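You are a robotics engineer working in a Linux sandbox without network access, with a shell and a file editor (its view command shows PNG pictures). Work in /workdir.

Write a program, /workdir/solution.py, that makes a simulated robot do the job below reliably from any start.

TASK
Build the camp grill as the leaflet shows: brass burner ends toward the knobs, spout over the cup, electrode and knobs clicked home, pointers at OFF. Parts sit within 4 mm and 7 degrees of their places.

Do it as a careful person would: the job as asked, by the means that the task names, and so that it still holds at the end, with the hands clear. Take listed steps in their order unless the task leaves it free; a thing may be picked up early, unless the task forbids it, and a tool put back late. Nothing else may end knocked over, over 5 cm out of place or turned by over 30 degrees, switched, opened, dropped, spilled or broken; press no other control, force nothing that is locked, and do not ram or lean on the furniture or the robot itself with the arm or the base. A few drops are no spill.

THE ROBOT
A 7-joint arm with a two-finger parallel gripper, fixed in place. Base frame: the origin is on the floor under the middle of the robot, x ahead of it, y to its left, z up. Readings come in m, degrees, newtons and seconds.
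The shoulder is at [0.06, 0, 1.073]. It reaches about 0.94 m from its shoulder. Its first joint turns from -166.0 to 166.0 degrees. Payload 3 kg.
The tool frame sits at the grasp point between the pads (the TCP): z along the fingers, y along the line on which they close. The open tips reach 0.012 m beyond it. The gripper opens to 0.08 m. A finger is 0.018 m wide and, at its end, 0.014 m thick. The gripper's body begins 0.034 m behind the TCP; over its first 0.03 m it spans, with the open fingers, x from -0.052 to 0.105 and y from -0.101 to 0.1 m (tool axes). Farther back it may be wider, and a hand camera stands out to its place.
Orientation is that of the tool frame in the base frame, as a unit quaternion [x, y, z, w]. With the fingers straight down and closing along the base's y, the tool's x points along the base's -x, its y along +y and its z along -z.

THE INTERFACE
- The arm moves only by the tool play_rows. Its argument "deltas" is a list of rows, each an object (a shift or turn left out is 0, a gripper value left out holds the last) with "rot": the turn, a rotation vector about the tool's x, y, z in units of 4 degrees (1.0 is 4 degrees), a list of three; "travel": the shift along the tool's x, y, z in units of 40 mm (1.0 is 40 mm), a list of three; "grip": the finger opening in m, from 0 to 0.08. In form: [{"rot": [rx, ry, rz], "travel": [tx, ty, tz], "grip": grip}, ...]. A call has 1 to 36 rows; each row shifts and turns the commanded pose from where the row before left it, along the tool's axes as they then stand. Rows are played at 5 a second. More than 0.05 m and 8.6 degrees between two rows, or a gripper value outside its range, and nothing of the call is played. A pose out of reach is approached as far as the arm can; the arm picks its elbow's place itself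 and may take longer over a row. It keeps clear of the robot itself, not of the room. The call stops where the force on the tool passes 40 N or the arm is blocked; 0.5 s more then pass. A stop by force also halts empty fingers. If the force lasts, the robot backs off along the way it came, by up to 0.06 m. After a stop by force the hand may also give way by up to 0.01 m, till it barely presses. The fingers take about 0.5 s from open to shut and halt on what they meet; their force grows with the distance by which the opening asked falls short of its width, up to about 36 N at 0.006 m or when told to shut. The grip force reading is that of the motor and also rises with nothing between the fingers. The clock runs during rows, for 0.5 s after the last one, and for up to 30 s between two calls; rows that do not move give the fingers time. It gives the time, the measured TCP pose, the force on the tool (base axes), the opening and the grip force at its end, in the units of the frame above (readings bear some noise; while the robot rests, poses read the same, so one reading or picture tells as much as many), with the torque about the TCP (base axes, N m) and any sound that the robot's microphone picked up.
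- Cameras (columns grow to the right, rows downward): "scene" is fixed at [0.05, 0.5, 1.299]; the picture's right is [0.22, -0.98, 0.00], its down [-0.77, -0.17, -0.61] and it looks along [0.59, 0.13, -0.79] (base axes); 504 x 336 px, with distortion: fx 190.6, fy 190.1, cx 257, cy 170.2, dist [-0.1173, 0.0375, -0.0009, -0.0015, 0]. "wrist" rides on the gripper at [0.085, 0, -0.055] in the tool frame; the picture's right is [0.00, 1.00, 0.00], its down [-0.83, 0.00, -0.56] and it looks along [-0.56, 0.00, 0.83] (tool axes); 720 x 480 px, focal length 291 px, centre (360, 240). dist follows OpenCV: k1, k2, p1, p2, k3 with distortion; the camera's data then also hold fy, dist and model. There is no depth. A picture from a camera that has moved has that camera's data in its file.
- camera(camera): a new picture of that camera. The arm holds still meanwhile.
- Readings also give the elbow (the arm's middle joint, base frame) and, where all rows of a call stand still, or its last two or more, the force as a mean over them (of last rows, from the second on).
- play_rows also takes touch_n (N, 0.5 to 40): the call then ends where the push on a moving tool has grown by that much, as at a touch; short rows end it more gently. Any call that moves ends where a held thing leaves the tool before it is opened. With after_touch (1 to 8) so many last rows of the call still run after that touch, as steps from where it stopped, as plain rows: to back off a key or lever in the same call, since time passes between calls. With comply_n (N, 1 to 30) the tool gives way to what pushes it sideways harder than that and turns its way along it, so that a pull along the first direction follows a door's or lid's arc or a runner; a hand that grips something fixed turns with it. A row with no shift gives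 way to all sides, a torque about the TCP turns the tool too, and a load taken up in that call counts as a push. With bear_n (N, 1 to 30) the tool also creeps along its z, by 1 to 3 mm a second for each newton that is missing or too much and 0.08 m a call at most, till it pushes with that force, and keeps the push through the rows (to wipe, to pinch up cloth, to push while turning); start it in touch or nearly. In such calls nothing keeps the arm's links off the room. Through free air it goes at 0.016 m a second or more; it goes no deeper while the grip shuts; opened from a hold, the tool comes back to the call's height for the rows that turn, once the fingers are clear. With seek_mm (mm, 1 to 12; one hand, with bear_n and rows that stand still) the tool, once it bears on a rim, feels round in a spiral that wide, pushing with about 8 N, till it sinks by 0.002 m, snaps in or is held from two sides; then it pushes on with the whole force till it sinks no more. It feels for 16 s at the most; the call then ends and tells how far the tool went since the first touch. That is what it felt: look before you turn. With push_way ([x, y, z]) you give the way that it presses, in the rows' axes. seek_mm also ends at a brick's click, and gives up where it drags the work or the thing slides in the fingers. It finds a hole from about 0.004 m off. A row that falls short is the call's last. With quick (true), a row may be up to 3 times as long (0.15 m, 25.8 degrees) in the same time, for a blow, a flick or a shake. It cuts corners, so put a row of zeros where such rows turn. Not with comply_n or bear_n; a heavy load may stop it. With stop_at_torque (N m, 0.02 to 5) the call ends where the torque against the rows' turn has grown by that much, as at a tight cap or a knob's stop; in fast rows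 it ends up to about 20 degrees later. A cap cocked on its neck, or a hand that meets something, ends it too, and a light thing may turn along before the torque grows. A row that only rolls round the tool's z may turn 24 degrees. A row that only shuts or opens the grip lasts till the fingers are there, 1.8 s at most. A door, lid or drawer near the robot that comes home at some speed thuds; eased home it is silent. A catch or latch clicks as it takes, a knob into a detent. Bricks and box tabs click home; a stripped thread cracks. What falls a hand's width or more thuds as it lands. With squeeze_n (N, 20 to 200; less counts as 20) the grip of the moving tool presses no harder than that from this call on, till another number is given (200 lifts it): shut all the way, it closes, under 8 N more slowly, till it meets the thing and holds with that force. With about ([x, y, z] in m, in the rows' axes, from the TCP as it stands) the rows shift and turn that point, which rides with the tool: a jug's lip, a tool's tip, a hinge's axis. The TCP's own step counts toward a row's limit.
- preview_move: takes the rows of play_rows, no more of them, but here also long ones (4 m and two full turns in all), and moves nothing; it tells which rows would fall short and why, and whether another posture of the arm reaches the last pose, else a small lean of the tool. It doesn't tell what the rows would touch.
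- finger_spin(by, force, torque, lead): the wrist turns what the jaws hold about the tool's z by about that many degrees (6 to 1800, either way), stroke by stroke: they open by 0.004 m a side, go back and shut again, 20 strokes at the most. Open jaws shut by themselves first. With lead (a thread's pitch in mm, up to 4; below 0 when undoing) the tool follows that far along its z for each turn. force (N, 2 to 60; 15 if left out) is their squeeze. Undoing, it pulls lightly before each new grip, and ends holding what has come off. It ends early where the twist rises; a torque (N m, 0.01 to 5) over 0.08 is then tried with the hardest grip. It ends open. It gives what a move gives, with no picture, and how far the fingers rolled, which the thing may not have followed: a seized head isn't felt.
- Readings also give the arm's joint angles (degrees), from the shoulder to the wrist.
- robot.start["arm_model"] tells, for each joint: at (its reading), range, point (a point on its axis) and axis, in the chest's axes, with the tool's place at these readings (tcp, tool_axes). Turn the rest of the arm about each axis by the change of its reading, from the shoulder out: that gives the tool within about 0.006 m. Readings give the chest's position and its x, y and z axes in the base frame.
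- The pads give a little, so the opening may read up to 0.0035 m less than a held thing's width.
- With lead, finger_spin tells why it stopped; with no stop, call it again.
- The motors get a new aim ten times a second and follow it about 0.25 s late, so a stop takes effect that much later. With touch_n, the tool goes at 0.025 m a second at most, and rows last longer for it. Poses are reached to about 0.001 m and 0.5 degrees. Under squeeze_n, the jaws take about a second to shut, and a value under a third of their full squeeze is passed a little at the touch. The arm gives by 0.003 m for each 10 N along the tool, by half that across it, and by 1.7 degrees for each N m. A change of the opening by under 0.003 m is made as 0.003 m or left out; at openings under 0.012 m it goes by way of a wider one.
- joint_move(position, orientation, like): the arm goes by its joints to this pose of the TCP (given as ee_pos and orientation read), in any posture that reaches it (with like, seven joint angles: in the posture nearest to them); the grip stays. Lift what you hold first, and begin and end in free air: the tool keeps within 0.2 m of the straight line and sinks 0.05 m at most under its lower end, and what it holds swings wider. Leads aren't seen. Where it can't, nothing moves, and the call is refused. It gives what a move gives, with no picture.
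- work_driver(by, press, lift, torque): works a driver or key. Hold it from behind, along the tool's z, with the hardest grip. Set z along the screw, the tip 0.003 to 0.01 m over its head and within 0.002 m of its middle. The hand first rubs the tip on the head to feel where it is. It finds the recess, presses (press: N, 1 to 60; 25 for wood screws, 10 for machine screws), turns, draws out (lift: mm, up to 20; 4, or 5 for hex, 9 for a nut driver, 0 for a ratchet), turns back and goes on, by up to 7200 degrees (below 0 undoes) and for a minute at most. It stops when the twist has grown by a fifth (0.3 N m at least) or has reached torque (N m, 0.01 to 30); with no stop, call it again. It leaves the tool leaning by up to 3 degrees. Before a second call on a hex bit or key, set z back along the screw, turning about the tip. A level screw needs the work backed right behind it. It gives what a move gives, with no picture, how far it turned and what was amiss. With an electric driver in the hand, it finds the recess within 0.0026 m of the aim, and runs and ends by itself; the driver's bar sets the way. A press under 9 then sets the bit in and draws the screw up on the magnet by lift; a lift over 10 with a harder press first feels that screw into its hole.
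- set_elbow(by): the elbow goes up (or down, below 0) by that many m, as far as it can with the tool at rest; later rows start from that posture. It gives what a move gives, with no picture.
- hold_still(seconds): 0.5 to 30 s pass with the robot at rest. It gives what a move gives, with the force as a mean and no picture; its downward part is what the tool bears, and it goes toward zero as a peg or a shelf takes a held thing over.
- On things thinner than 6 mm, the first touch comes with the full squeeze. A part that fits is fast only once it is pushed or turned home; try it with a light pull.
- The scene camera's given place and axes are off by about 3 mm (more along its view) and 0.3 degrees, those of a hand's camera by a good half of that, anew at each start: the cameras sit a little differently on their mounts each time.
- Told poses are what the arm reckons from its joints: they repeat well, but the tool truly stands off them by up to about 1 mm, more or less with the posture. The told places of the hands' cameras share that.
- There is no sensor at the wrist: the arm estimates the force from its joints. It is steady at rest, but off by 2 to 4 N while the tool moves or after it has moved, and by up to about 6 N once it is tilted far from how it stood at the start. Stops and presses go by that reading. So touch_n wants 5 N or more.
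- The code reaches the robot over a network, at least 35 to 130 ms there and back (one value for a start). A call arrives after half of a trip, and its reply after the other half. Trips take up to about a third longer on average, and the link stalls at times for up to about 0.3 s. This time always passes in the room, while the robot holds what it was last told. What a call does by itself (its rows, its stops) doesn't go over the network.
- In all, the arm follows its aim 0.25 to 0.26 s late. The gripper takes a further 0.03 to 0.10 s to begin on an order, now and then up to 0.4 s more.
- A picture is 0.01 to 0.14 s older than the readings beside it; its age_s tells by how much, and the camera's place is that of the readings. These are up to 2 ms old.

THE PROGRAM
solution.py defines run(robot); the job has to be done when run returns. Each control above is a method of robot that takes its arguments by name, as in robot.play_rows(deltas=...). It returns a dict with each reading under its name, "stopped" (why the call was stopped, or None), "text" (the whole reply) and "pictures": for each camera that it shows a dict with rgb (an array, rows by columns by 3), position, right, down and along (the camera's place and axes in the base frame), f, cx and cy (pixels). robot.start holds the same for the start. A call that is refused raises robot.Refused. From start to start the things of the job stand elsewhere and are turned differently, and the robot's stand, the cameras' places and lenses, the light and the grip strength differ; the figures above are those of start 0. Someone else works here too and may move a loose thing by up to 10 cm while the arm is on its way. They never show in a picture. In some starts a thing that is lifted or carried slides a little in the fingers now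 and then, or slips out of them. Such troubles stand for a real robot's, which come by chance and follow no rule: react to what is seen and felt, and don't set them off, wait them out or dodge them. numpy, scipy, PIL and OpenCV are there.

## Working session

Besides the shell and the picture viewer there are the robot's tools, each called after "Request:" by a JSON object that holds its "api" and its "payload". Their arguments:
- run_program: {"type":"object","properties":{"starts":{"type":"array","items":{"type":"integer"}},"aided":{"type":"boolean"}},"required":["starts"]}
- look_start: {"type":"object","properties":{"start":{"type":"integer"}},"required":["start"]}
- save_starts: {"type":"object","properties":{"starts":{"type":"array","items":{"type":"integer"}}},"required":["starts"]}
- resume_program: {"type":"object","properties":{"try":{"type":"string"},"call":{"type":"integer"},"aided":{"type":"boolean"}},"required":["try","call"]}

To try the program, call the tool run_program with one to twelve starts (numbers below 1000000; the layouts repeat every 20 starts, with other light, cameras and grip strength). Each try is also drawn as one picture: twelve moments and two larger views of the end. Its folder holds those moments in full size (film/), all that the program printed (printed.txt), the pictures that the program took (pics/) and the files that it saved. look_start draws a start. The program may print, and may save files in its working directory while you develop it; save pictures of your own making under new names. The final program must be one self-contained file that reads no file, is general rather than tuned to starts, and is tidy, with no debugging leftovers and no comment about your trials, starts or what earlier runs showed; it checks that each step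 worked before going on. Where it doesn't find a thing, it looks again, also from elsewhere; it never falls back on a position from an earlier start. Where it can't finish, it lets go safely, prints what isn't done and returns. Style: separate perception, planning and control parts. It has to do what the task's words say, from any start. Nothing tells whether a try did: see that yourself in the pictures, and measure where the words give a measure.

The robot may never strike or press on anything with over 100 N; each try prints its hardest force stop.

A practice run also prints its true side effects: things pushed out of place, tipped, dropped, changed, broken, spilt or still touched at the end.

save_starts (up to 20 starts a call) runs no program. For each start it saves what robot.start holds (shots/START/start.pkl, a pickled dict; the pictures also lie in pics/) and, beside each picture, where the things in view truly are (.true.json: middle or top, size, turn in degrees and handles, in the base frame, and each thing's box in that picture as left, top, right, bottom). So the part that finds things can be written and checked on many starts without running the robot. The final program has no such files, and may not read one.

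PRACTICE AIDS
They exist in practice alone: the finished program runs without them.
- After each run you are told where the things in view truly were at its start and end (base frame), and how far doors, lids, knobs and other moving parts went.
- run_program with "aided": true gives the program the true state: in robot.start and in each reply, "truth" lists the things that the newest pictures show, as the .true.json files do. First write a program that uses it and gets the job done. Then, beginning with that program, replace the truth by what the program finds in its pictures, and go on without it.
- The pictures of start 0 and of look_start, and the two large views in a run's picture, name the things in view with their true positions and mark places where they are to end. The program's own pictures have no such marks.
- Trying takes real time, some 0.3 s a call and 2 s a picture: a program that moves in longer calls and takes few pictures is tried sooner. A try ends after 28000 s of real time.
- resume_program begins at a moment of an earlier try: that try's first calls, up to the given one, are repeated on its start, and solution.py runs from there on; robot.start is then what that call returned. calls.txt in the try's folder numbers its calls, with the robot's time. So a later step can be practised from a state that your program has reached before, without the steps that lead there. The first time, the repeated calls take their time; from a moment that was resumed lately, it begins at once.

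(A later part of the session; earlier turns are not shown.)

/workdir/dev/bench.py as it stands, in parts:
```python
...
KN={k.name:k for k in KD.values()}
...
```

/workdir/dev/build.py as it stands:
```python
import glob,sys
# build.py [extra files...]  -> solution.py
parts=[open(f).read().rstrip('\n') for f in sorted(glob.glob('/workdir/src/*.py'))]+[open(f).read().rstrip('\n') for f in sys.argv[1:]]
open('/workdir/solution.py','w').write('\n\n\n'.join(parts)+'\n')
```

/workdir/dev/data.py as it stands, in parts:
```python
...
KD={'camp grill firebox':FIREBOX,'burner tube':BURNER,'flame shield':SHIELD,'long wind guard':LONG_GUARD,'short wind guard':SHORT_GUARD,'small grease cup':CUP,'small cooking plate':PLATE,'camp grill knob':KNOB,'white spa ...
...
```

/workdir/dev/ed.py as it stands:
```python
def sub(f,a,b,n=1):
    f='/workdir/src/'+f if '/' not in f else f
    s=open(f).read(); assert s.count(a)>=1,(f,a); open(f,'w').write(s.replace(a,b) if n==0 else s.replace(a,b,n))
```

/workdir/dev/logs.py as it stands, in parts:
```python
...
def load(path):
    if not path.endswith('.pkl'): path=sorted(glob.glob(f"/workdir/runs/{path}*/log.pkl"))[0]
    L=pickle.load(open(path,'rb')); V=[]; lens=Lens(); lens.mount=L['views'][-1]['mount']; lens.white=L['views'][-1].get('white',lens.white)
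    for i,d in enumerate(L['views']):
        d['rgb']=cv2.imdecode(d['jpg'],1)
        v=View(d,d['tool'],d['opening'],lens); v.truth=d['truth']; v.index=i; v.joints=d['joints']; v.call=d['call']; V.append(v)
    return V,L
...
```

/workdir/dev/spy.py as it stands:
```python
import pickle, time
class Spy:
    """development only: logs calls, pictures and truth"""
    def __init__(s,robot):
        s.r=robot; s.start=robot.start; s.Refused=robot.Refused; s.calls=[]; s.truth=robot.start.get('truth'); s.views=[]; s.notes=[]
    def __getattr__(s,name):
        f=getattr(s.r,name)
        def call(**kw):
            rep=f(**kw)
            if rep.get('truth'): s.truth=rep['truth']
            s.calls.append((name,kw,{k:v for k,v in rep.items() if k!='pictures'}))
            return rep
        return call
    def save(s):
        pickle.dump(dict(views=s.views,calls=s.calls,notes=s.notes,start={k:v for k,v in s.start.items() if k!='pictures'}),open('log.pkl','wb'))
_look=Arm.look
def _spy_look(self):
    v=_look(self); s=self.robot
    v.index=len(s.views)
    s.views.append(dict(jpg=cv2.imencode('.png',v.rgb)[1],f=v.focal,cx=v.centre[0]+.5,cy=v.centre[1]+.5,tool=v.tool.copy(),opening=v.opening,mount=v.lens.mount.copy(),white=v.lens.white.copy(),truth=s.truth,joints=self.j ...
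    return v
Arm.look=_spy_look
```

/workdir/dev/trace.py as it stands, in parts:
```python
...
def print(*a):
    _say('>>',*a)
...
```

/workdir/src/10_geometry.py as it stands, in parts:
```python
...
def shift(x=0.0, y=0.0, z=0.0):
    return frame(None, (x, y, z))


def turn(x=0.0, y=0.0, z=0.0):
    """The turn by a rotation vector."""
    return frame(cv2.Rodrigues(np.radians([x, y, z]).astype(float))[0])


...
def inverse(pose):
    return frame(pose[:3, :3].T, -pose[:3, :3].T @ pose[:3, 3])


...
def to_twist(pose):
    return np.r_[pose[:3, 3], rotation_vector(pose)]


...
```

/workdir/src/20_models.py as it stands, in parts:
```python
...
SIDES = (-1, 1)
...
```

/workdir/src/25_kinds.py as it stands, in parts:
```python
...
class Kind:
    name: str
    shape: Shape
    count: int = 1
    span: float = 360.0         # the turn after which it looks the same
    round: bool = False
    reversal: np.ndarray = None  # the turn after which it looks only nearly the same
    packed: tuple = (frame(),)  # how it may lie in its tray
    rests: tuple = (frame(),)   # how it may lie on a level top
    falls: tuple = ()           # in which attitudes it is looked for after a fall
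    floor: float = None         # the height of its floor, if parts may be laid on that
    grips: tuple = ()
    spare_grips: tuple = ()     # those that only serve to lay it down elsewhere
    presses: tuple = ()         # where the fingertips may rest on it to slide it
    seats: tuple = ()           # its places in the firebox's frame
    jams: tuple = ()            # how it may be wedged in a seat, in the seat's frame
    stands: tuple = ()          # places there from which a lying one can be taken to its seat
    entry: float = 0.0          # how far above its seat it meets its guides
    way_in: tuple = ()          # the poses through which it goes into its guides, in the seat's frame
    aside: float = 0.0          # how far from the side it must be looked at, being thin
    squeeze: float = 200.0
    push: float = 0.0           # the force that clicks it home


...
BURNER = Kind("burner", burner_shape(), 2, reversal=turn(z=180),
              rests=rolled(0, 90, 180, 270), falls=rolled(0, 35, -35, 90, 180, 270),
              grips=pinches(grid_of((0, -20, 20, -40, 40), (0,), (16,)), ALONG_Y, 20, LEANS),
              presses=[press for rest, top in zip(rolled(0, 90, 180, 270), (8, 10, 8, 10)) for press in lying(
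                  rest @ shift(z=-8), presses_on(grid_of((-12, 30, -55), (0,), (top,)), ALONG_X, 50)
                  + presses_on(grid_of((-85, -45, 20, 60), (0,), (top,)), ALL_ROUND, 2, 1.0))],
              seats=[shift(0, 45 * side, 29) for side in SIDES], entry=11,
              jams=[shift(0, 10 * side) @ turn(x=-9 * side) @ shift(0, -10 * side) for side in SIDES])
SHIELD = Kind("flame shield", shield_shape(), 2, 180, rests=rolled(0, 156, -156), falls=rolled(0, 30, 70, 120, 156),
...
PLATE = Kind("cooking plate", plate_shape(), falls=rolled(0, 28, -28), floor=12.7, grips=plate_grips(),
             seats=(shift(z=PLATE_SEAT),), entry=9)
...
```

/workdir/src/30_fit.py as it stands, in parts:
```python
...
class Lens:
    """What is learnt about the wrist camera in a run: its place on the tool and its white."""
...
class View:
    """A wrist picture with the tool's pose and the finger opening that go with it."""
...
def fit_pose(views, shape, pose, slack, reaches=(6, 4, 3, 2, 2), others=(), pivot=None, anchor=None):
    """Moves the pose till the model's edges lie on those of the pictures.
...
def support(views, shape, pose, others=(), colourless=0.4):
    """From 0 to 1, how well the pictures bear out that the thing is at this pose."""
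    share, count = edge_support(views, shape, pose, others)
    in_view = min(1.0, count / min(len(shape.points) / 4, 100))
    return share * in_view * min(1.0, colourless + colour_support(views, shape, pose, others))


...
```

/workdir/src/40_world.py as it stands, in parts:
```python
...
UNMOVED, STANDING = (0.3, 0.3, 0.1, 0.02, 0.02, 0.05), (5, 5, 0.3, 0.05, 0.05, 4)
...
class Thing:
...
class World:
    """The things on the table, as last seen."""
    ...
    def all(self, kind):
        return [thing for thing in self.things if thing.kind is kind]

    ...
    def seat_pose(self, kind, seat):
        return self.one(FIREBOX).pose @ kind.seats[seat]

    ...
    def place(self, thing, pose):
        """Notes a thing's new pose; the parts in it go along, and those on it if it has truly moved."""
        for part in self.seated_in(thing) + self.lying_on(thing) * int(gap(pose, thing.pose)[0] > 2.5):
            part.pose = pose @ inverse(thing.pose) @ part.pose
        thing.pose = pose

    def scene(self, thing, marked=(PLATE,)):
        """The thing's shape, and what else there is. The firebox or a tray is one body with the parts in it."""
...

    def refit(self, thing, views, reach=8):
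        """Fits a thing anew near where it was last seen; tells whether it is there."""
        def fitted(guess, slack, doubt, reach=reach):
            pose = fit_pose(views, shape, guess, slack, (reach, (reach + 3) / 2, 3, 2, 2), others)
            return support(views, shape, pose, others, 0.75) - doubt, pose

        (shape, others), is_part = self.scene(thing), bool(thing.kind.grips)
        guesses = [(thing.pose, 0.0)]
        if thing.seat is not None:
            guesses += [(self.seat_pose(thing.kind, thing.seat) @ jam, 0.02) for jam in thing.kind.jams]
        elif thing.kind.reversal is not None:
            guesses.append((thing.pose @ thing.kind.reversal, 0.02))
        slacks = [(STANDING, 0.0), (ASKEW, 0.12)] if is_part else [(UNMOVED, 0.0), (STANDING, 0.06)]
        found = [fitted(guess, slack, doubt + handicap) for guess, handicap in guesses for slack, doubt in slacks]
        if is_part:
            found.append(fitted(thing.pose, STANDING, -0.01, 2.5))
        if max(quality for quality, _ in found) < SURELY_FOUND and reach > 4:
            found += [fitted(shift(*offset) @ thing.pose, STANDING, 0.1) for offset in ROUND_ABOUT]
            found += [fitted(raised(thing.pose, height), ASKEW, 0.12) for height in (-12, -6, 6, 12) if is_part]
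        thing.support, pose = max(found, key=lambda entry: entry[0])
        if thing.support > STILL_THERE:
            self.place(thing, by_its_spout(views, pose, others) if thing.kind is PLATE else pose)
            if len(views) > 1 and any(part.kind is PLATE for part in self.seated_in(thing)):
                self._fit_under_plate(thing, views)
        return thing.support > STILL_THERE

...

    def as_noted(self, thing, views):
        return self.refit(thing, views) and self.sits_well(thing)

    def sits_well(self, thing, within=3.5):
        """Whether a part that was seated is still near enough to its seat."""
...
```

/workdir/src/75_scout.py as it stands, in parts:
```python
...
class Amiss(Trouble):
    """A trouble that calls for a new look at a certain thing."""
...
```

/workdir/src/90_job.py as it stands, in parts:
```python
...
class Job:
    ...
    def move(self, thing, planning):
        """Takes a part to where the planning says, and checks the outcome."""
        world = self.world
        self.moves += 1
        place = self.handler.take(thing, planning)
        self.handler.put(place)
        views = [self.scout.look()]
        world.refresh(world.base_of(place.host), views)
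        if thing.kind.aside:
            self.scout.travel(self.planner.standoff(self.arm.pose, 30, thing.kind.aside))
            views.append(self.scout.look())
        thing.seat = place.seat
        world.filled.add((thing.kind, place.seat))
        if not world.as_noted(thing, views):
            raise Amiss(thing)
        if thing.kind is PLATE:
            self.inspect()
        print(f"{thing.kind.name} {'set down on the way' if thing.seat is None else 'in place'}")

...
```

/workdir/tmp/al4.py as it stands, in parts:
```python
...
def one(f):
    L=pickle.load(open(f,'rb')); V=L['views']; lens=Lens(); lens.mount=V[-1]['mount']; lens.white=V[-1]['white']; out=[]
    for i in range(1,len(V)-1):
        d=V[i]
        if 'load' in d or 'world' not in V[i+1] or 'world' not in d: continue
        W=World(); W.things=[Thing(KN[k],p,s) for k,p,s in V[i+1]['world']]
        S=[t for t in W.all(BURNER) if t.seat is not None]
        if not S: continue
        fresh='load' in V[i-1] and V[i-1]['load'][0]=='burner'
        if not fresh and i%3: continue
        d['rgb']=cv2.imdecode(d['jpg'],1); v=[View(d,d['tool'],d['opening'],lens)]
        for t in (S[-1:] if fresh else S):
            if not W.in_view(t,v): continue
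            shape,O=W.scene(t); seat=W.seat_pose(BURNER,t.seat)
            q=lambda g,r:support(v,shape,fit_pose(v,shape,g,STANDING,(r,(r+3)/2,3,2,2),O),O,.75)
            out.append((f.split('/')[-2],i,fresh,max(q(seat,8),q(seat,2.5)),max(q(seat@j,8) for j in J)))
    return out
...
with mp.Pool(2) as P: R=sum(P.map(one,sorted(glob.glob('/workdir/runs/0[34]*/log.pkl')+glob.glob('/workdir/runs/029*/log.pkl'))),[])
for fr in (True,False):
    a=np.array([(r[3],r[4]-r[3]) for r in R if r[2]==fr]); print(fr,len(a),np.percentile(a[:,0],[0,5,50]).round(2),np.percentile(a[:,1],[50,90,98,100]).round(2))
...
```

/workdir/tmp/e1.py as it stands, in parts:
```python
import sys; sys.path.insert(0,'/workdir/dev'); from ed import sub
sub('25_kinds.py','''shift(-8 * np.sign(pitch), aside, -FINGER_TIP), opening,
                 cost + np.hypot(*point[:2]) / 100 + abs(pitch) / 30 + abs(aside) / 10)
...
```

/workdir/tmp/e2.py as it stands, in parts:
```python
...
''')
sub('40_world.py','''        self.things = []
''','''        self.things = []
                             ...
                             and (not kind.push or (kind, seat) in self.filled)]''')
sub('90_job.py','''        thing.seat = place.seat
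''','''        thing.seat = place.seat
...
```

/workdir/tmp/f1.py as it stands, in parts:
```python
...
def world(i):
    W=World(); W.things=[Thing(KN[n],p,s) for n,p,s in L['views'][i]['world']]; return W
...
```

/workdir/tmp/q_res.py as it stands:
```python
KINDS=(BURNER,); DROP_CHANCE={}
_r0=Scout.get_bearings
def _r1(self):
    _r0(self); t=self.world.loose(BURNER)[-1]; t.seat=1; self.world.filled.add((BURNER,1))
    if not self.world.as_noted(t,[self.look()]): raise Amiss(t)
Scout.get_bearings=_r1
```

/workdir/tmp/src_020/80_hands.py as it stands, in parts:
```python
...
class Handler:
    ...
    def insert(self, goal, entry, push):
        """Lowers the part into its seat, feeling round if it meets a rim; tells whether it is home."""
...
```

Request:
{"api": "resume_program", "payload": {"try": "040_start206", "call": 147, "aided": true}}

```text
start 206: the program ran to its end; ended at 514 s after 191 calls; force stops 0; side effects: none; picture: runs/041_start206/film.png
truly, at the start (base frame, m): camp grill firebox middle [0.506, 0.351, 0.781], turned 134.0 degrees; burner tube middle [0.621, 0.027, 0.752], turned -45.0 degrees; flame shield middle [0.7, 0.106, 0.753], turned -45.0 degrees; burner tube middle [0.657, 0.063, 0.752], turned -45.0 degrees; flame shield middle [0.75, 0.155, 0.753], turned -45.0 degrees; long wind guard middle [0.359, 0.677, 0.778], turned -45.0 degrees; short wind guard middle [0.8, 0.235, 0.778], turned -45.0 degrees; short wind guard middle [0.803, 0.18, 0.778], turned -45.0 degrees; small grease cup middle [0.224, 0.419, 0.762], turned -45.0 degrees; small cooking plate middle [0.266, 0.584, 0.759], turned -45.0 degrees; camp grill knob middle [0.092, 0.552, 0.758], turned -45.0 degrees; camp grill knob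 middle [0.137, 0.506, 0.758], turned -45.0 degrees; white spark electrode middle [0.176, 0.467, 0.768], turned -45.0 degrees; camp grill plate tray middle [0.258, 0.576, 0.751], turned -45.0 degrees
truly, at the end (base frame, m): camp grill firebox middle [0.505, 0.351, 0.781], turned 133.0 degrees; burner tube middle [0.479, 0.288, 0.777], turned 133.0 degrees; flame shield middle [0.7, 0.106, 0.753], turned -45.0 degrees; burner tube middle [0.543, 0.351, 0.777], turned 133.0 degrees; flame shield middle [0.75, 0.155, 0.753], turned -45.0 degrees; long wind guard middle [0.359, 0.677, 0.778], turned -45.0 degrees; short wind guard middle [0.801, 0.235, 0.778], turned -45.0 degrees; short wind guard middle [0.803, 0.18, 0.778], turned -45.0 degrees; small grease cup middle [0.224, 0.419, 0.762], turned -45.0 degrees; small cooking plate middle [0.266, 0.584, 0.759], turned -45.0 degrees; camp grill knob middle [0.092, 0.552, 0.758], turned -45.0 degrees; camp grill knob middle [0.137, 0.506, 0.758], turned -45.0 degrees; white spark electrode middle [0.511, 0.319, 0.784], turned -93.0 degrees; camp grill leaflet middle [0.681, 0.591, 0.873], turned -38.0 degrees; burner tray middle [0.714, 0.12, 0.751], turned -45.0 degrees; camp grill plate tray middle [0.258, 0.576, 0.751], turned -45.0 degrees
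burner amiss | burner is out of place | burner down | grill is built
```

```bash
cd /workdir && grep -v sink runs/041_start206/trace.txt | cut -c1-150 | head -70
```

```text
[4|v1] refit burner 0.84 [ 0.3  0.9  1.7  9.  -0.1 -0.1] z771.5
[4|v1] >> the burner is not where it should be
[4|v1] RECOVER the burner is not where it should be None [478.6 288.  844.5] None
[20|v4] refit firebox 0.84 [ 0.1  0.3 -0.2 -0.  -0.  -0. ] z740.1
[20|v4] refit leaflet 0.79 [ 0.4  0.1  0.  -0.  -0.  -0. ] z740.1
[20|v4] refit plate tray 0.79 [-0.2  0.1  0.1  0.  -0.   0. ] z739.9
[20|v4] refit burner tray 0.77 [-0.4 -0.1  0.2  0.   0.   0. ] z739.9
[20|v4] refit short wind guard 0.90 [ 0.6  0.4 -0.2  0.   0.   0.3] z743.5
[20|v4] refit cooking plate 0.85 [-0.   0.1  0.2  0.  -0.  -0.1] z743.8
[20|v4] refit flame shield 0.66 [ 0.3 -0.1 -0.1  0.  -0.   0.1] z743.9
[20|v4] refit flame shield 0.75 [ 0.1  0.2  0.1  0.   0.  -0. ] z744.1
[20|v4] refit electrode 0.81 [-0.2 -0.1 -0.2  0.   0.  -0.3] z762.3
[20|v4] refit burner 0.77 [-0.2 -0.   0.3 -0.  -0.  -0.1] z769.7
[20|v4] refit burner 0.83 [-0.2 -0.4  0.2 -0.  -0.   0.1] z771.4
[28|v6] refit firebox 0.84 [ 0.  -0.  -0.1 -0.  -0.  -0. ] z740.1
[28|v6] refit burner 0.87 [-0.1 -0.  -0.2 -0.  -0.1 -0.1] z771.2
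[28|v6] plan burner ('1.7 o34.0 w20.0', array([-40.,   0.,  16.]), 'h-47', 'p9', None, ('firebox', 1, 0))
[32|v7] refit burner 0.83 [ 0.  -0.  -0.1 -0.   0.   0. ] z771.1
[32|v7] plan burner ('1.7 o34.0 w20.0', array([-40.,   0.,  16.]), 'h-47', 'p9', None, ('firebox', 1, 0))
[36|v8] refit burner 0.81 [ 0.1  0.   0.4  0.  -0.  -0.1] z771.5
[36|v8] plan burner ('1.7 o34.0 w20.0', array([-40.,   0.,  16.]), 'h-47', 'p9', None, ('firebox', 1, 0))
[44|v8] closed o19.5 F [ 0.2  0.2 -0.4]
[47|v9] hold 0.75 [-0.3 -0.2  0.8 -0.1  0.2 -0.2] o19.5 F [ 1.3  0.9 -5. ]
[51|v10] hold 0.73 [ 0.1 -0.  -0.  -0.1  0.   0. ] o19.5 F [1.2 0.6 0. ]
[51|v10] refit firebox 0.83 [ 0.   0.2  0.2 -0.   0.  -0. ] z740.3
[55|v11] hold 0.77 [ 0.   0.   0.  -0.1  0.   0. ] o19.5 F [-0.1  1.5 -0.6]
[55|v11] refit firebox 0.76 [-0.2 -0.2 -0.  -0.  -0.  -0. ] z740.2
[59|v11] lower True short 0.4 clicks 0
[64|v12] refit firebox 0.81 [ 0.3  0.2 -0.1 -0.  -0.  -0. ] z740.1
[64|v12] refit burner 0.79 [-0.1 -0.4 -0.2 -0.  -0.  -0.1] z769.6
[64|v12] >> burner in place
[64|v12] seat burner [ 0.  -0.5  0.5]
[76|v15] refit firebox 0.86 [ 0.1 -0.2 -0.3  0.   0.   0. ] z739.9
[76|v15] refit leaflet 0.66 [ 0.6 -0.1  0.1 -0.  -0.  -0. ] z740.2
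[76|v15] refit plate tray 0.84 [ 0.1 -0.1  0.1  0.  -0.   0. ] z740.0
[76|v15] refit burner tray 0.79 [-0.2  0.1 -0.1 -0.   0.  -0. ] z739.8
[76|v15] refit long wind guard 0.73 [-1.4 -2.5 -0.1 -0.  -0.   2.1] z743.5
[76|v15] refit short wind guard 0.93 [-0.3 -0.6 -0.   0.   0.  -0.7] z743.5
[76|v15] refit short wind guard 0.82 [-0.6 -0.2 -0.   0.   0.  -0.2] z743.6
[76|v15] refit cooking plate 0.91 [-0.1  0.1 -0.2 -0.   0.  -0. ] z743.6
[76|v15] refit grease cup 0.79 [-0.1  0.1 -0.1 -0.   0.   0.1] z743.9
[76|v15] refit flame shield 0.67 [-0.1  0.4  0.   0.   0.  -0.2] z743.9
[76|v15] refit flame shield 0.83 [ 0.4 -0.3 -0.1  0.   0.   0.1] z743.9
[76|v15] refit electrode 0.78 [-0.  -0.3 -0.1 -0.   0.   0. ] z762.0
[76|v15] refit burner 0.83 [ 0.1 -0.3 -0.1 -0.  -0.  -0. ] z769.4
[76|v15] refit burner 0.62 [-0.  -2.4  0.1 -9.1  0.2  0.1] z769.4
[84|v17] refit firebox 0.84 [-0.1  0.2  0.1 -0.  -0.  -0.1] z740.0
[84|v17] refit burner 0.82 [-0.  -0.1 -0.   0.  -0.   0. ] z769.5
[84|v17] >> the burner is out of place
[84|v17] RECOVER the burner is out of place None [485.9 324.4 851.6] None
[101|v20] refit firebox 0.84 [-0.1 -0.1 -0.  -0.   0.   0.1] z740.0
[101|v20] refit leaflet 0.77 [-0.1 -0.1 -0.   0.   0.  -0. ] z740.2
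[101|v20] refit plate tray 0.80 [ 0.2 -0.   0.1  0.  -0.  -0. ] z740.0
[101|v20] refit burner tray 0.76 [0.2 0.  0.2 0.  0.  0. ] z740.0
[101|v20] refit cooking plate 0.85 [ 0.2 -0.1  0.1  0.  -0.   0. ] z743.7
[101|v20] refit flame shield 0.59 [-0.  -0.2 -0.1  0.   0.   0.1] z743.8
[101|v20] refit flame shield 0.76 [-0.3  0.1 -0.1  0.   0.   0.1] z743.8
[101|v20] refit electrode 0.81 [ 0.1  0.2 -0.1  0.   0.  -0.3] z762.0
[101|v20] refit burner 0.84 [ 0.1  0.  -0.2 -0.  -0.  -0. ] z769.3
[101|v20] refit burner 0.78 [ 0. -0. -0.  0. -0.  0.] z769.5
[109|v22] refit firebox 0.83 [-0.   0.1 -0.1 -0.  -0.  -0. ] z739.9
[109|v22] refit burner tray 0.89 [-0.4 -0.2  0.1 -0.   0.  -0. ] z740.1
[109|v22] refit electrode 0.83 [ 0.   0.1  0.   0.   0.  -0.2] z761.9
[109|v22] refit burner 0.84 [-0.   0.1  0.1  0.  -0.   0. ] z769.2
[109|v22] refit burner 0.83 [-0.1  0.1 -0.1  0.  -0.  -0. ] z769.4
[109|v22] plan burner ('5.8 o29.7 w20.7', array([ 0. , -1.3, 18.7]), 'h-46', 'p0', None, ('burner tray', None, 0))
[109|v22] hindrance None
[109|v22] plan burner ('5.8 o29.7 w20.7', array([ 0. , -1.3, 18.7]), 'h-46', 'p0', None, ('burner tray', None, 0))
[113|v23] refit burner 0.76 [-0.   0.1  0.1  0.   0.  -0. ] z769.5
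[113|v23] plan burner ('5.8 o29.7 w20.7', array([ 0. , -1.3, 18.7]), 'h-46', 'p0', None, ('burner tray', None, 0))
```

```bash
cd /workdir/dev && export OMP_NUM_THREADS=1 && cat > ../tmp/al5.py <<'E'
import sys; sys.path.insert(0,'/workdir/dev')
from bench import *
L=pickle.load(open(glob.glob('/workdir/runs/041_start206/log.pkl')[0],'rb')); V=L['views']
lens=Lens(); lens.mount=V[-1]['mount']; lens.white=V[-1]['white']
def vw(i):
    d=V[i]; d['rgb']=cv2.imdecode(d['jpg'],1); return View(d,d['tool'],d['opening'],lens)
for i in (11,12,13,15,17,20,22): print(i,[(np.round(np.array(q['centre'])*1e3,1).tolist(),q['yaw'],q['tilt']) for q in V[i]['truth'] if KD.get(q['name']) is BURNER])
W=World(); W.things=[Thing(KN[k],p,s) for k,p,s in V[13]['world']]
for t in W.all(BURNER):
  shape,O=W.scene(t); seat=W.seat_pose(BURNER,t.seat); print(t.seat,to_twist(inverse(seat)@t.pose))
  for ids in ((13,14,15),(16,17)):
    v=[vw(i) for i in ids]
    for name,g in (('pose',t.pose),('seat',seat),('j0',seat@BURNER.jams[0]),('j1',seat@BURNER.jams[1])):
        print(ids,name,[(to_twist(inverse(seat)@p).round(1).tolist(),round(support(v,shape,p,O,.75),2)) for sl,r in ((STANDING,8),(STANDING,2.5)) for p in [fit_pose(v,shape,g,sl,(r,(r+3)/2,3,2,2),O)]])
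E
python3 ../tmp/al5.py | sed 's/np.float64//g'
```

```text
11 [([478.0, 289.0, 797.0], 133.0, 1), ([543.0, 351.0, 777.0], 133.0, 0)]
12 [([478.0, 289.0, 777.0], 133.0, 0), ([543.0, 351.0, 777.0], 133.0, 0)]
13 [([478.0, 289.0, 777.0], 133.0, 0), ([543.0, 351.0, 777.0], 133.0, 0)]
15 [([478.0, 289.0, 777.0], 133.0, 0), ([543.0, 351.0, 777.0], 133.0, 0)]
17 [([478.0, 289.0, 777.0], 133.0, 0), ([543.0, 351.0, 777.0], 133.0, 0)]
20 [([478.0, 289.0, 777.0], 133.0, 0), ([543.0, 351.0, 777.0], 133.0, 0)]
22 [([478.0, 289.0, 777.0], 133.0, 0), ([543.0, 351.0, 777.0], 133.0, 0)]
0 [-0.21 -0.35  0.52 -0.1   0.05 -0.19]
(13, 14, 15) pose [([-0.0, -0.8, 0.3, -0.1, 0.0, -0.2], (0.82)), ([-0.0, -0.8, 0.3, -0.1, 0.0, -0.2], (0.82))]
(13, 14, 15) seat [([-0.0, -0.8, 0.0, -0.0, -0.0, -0.2], (0.82)), ([-0.0, -0.8, 0.0, -0.0, -0.0, -0.2], (0.82))]
(13, 14, 15) j0 [([1.8, 1.7, 1.4, 9.0, -0.1, -0.7], (0.78)), ([0.0, 1.8, 1.1, 9.0, -0.0, -0.5], (0.74))]
(13, 14, 15) j1 [([-0.0, -3.0, 0.9, -9.0, -0.0, -0.0], (0.73)), ([-0.6, -1.5, 1.4, -9.0, 0.0, -0.2], (0.77))]
(16, 17) pose [([-0.1, -0.4, 0.3, -0.1, 0.0, -0.2], (0.81)), ([-0.1, -0.4, 0.3, -0.1, 0.0, -0.3], (0.81))]
(16, 17) seat [([-0.1, -0.5, 0.2, 0.0, -0.0, -0.2], (0.81)), ([-0.1, -0.5, 0.2, 0.0, -0.0, -0.2], (0.81))]
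(16, 17) j0 [([-0.1, 2.1, 1.1, 9.0, -0.0, -0.2], (0.67)), ([-0.0, 1.5, 0.8, 9.0, 0.0, 0.2], (0.58))]
(16, 17) j1 [([-0.1, -2.4, 0.5, -9.0, -0.0, 0.4], (0.6)), ([-0.5, -0.3, 1.1, -9.0, 0.0, -0.2], (0.53))]
1 [ 0.04 -0.44  0.49  0.12 -0.19 -0.02]
(13, 14, 15) pose [([0.1, -0.5, -0.1, 0.1, -0.2, 0.0], (0.6)), ([0.1, -0.5, -0.1, 0.1, -0.2, 0.0], (0.6))]
(13, 14, 15) seat [([0.1, -0.6, -0.2, -0.0, -0.0, 0.1], (0.59)), ([0.1, -0.6, -0.2, -0.0, -0.0, 0.0], (0.59))]
(13, 14, 15) j0 [([0.1, 1.9, 0.4, 9.0, -0.0, -0.1], (0.52)), ([0.1, 1.8, 0.4, 9.0, -0.0, -0.1], (0.51))]
(13, 14, 15) j1 [([0.1, -3.1, 0.4, -9.0, -0.0, 0.1], (0.64)), ([-0.1, -0.8, 1.7, -9.0, 0.0, -0.7], (0.48))]
(16, 17) pose [([0.1, -0.5, 0.2, 0.1, -0.2, 0.1], (0.85)), ([0.1, -0.5, 0.2, 0.1, -0.2, 0.1], (0.85))]
(16, 17) seat [([0.1, -0.6, 0.1, -0.0, -0.0, 0.1], (0.85)), ([0.1, -0.6, 0.1, -0.0, -0.0, 0.1], (0.85))]
(16, 17) j0 [([0.0, 2.0, 0.6, 9.0, -0.0, 0.1], (0.75)), ([0.1, -0.4, 1.0, 9.0, 0.0, 0.1], (0.41))]
(16, 17) j1 [([0.0, -3.0, 0.6, -9.0, -0.0, 0.1], (0.81)), ([0.1, -0.3, 1.0, -9.0, 0.0, 0.0], (0.4))]
```

```bash
cd /workdir && python3 - <<'E'
import sys; sys.path.insert(0,'/workdir/dev')
from ed import sub
sub('40_world.py','''        guesses = [(thing.pose, 0.0)]
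        if thing.seat is not None:
            guesses += [(self.seat_pose(thing.kind, thing.seat) @ jam, 0.02) for jam in thing.kind.jams]
        elif thing.kind.reversal is not None:
''','''        guesses = [(thing.pose, 0.0), *((thing.pose @ jam, 0.02) for jam in jams)]
        if thing.kind.reversal is not None and thing.seat is None:
''')
sub('40_world.py','''    def refit(self, thing, views, reach=8):
        """Fits a thing anew near where it was last seen; tells whether it is there."""''','''    def refit(self, thing, views, reach=8, jams=()):
        """Fits a thing anew near where it was last seen, or jammed there in these ways; tells whether it is there."""''')
sub('40_world.py','''    def as_noted(self, thing, views):
        return self.refit(thing, views) and self.sits_well(thing)''','''    def as_noted(self, thing, views, jams=()):
        return self.refit(thing, views, jams=jams) and self.sits_well(thing)''')
sub('90_job.py','''        if not world.as_noted(thing, views):
            raise Amiss(thing)
        if thing.kind is PLATE:''','''        if not world.as_noted(thing, views, () if place.seat is None else thing.kind.jams):
            raise Amiss(thing)
        if thing.kind is PLATE:''')
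sub('25_kinds.py','''jams=[shift(0, 10 * side) @ turn(x=-9 * side) @ shift(0, -10 * side) for side in SIDES])''','''jams=[shift(0, 0.5 * side, 1.6) @ turn(x=9 * side) for side in SIDES])''')
sub('25_kinds.py','''# how it may be wedged in a seat, in the seat's frame''','''# how it may wedge between its guides as it is let go, in the seat's frame''')
E
sed -i 's/as_noted(t,\[self.look()\])/as_noted(t,[self.look()],BURNER.jams)/' tmp/q_res.py
python3 dev/build.py dev/spy.py dev/trace.py dev/state.py tmp/q_res.py dev/drop.py
cd dev; export OMP_NUM_THREADS=1; sed -i 's/^J=.*/J=BURNER.jams/; s/if not fresh and i%3: continue/if not fresh: continue/; s/for fr in (True,False)/for fr in (True,)/; s/seat=W.seat_pose(BURNER,t.seat)/seat=[p for k,p,s in d["world"] if k=="burner"][-1]/' ../tmp/al4.py; python3 ../tmp/al4.py
```

```text
True 69 [0.44 0.78 0.82] [-0.32 -0.14 -0.1   0.42]
('040_start206', 27, True) 0.44 0.86
```

Request:
{"api": "resume_program", "payload": {"try": "040_start206", "call": 147, "aided": true}}

```text
start 206: the program ran to its end; ended at 337 s after 75 calls; force stops 0; side effects: none; picture: runs/042_start206/film.png
truly, at the start (base frame, m): camp grill firebox middle [0.506, 0.351, 0.781], turned 134.0 degrees; burner tube middle [0.621, 0.027, 0.752], turned -45.0 degrees; flame shield middle [0.7, 0.106, 0.753], turned -45.0 degrees; burner tube middle [0.657, 0.063, 0.752], turned -45.0 degrees; flame shield middle [0.75, 0.155, 0.753], turned -45.0 degrees; long wind guard middle [0.359, 0.677, 0.778], turned -45.0 degrees; short wind guard middle [0.8, 0.235, 0.778], turned -45.0 degrees; short wind guard middle [0.803, 0.18, 0.778], turned -45.0 degrees; small grease cup middle [0.224, 0.419, 0.762], turned -45.0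 degrees; small cooking plate middle [0.266, 0.584, 0.759], turned -45.0 degrees; camp grill knob middle [0.092, 0.552, 0.758], turned -45.0 degrees; camp grill knob middle [0.137, 0.506, 0.758], turned -45.0 degrees; white spark electrode middle [0.176, 0.467, 0.768], turned -45.0 degrees; camp grill plate tray middle [0.258, 0.576, 0.751], turned -45.0 degrees
truly, at the end (base frame, m): camp grill firebox middle [0.506, 0.351, 0.781], turned 134.0 degrees; burner tube middle [0.478, 0.289, 0.777], turned 134.0 degrees; flame shield middle [0.7, 0.106, 0.753], turned -45.0 degrees; burner tube middle [0.544, 0.351, 0.777], turned 133.0 degrees; flame shield middle [0.75, 0.155, 0.753], turned -45.0 degrees; long wind guard middle [0.359, 0.677, 0.778], turned -45.0 degrees; short wind guard middle [0.801, 0.235, 0.778], turned -45.0 degrees; short wind guard middle [0.803, 0.18, 0.778], turned -45.0 degrees; small grease cup middle [0.224, 0.419, 0.762], turned -45.0 degrees; small cooking plate middle [0.266, 0.584, 0.759], turned -45.0 degrees; camp grill knob middle [0.092, 0.552, 0.758], turned -45.0 degrees; camp grill knob middle [0.137, 0.506, 0.758], turned -45.0 degrees; white spark electrode middle [0.511, 0.319, 0.784], turned -93.0 degrees; camp grill leaflet middle [0.681, 0.591, 0.873], turned -38.0 degrees; burner tray middle [0.714, 0.12, 0.751], turned -45.0 degrees; camp grill plate tray middle [0.258, 0.576, 0.751], turned -45.0 degrees
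burner amiss | grill is built
```

```bash
cd /workdir && python3 dev/build.py dev/spy.py dev/trace.py && python3 dev/lint.py
```

```text
unknown attrs set()
long lines 0 lines 2635
```

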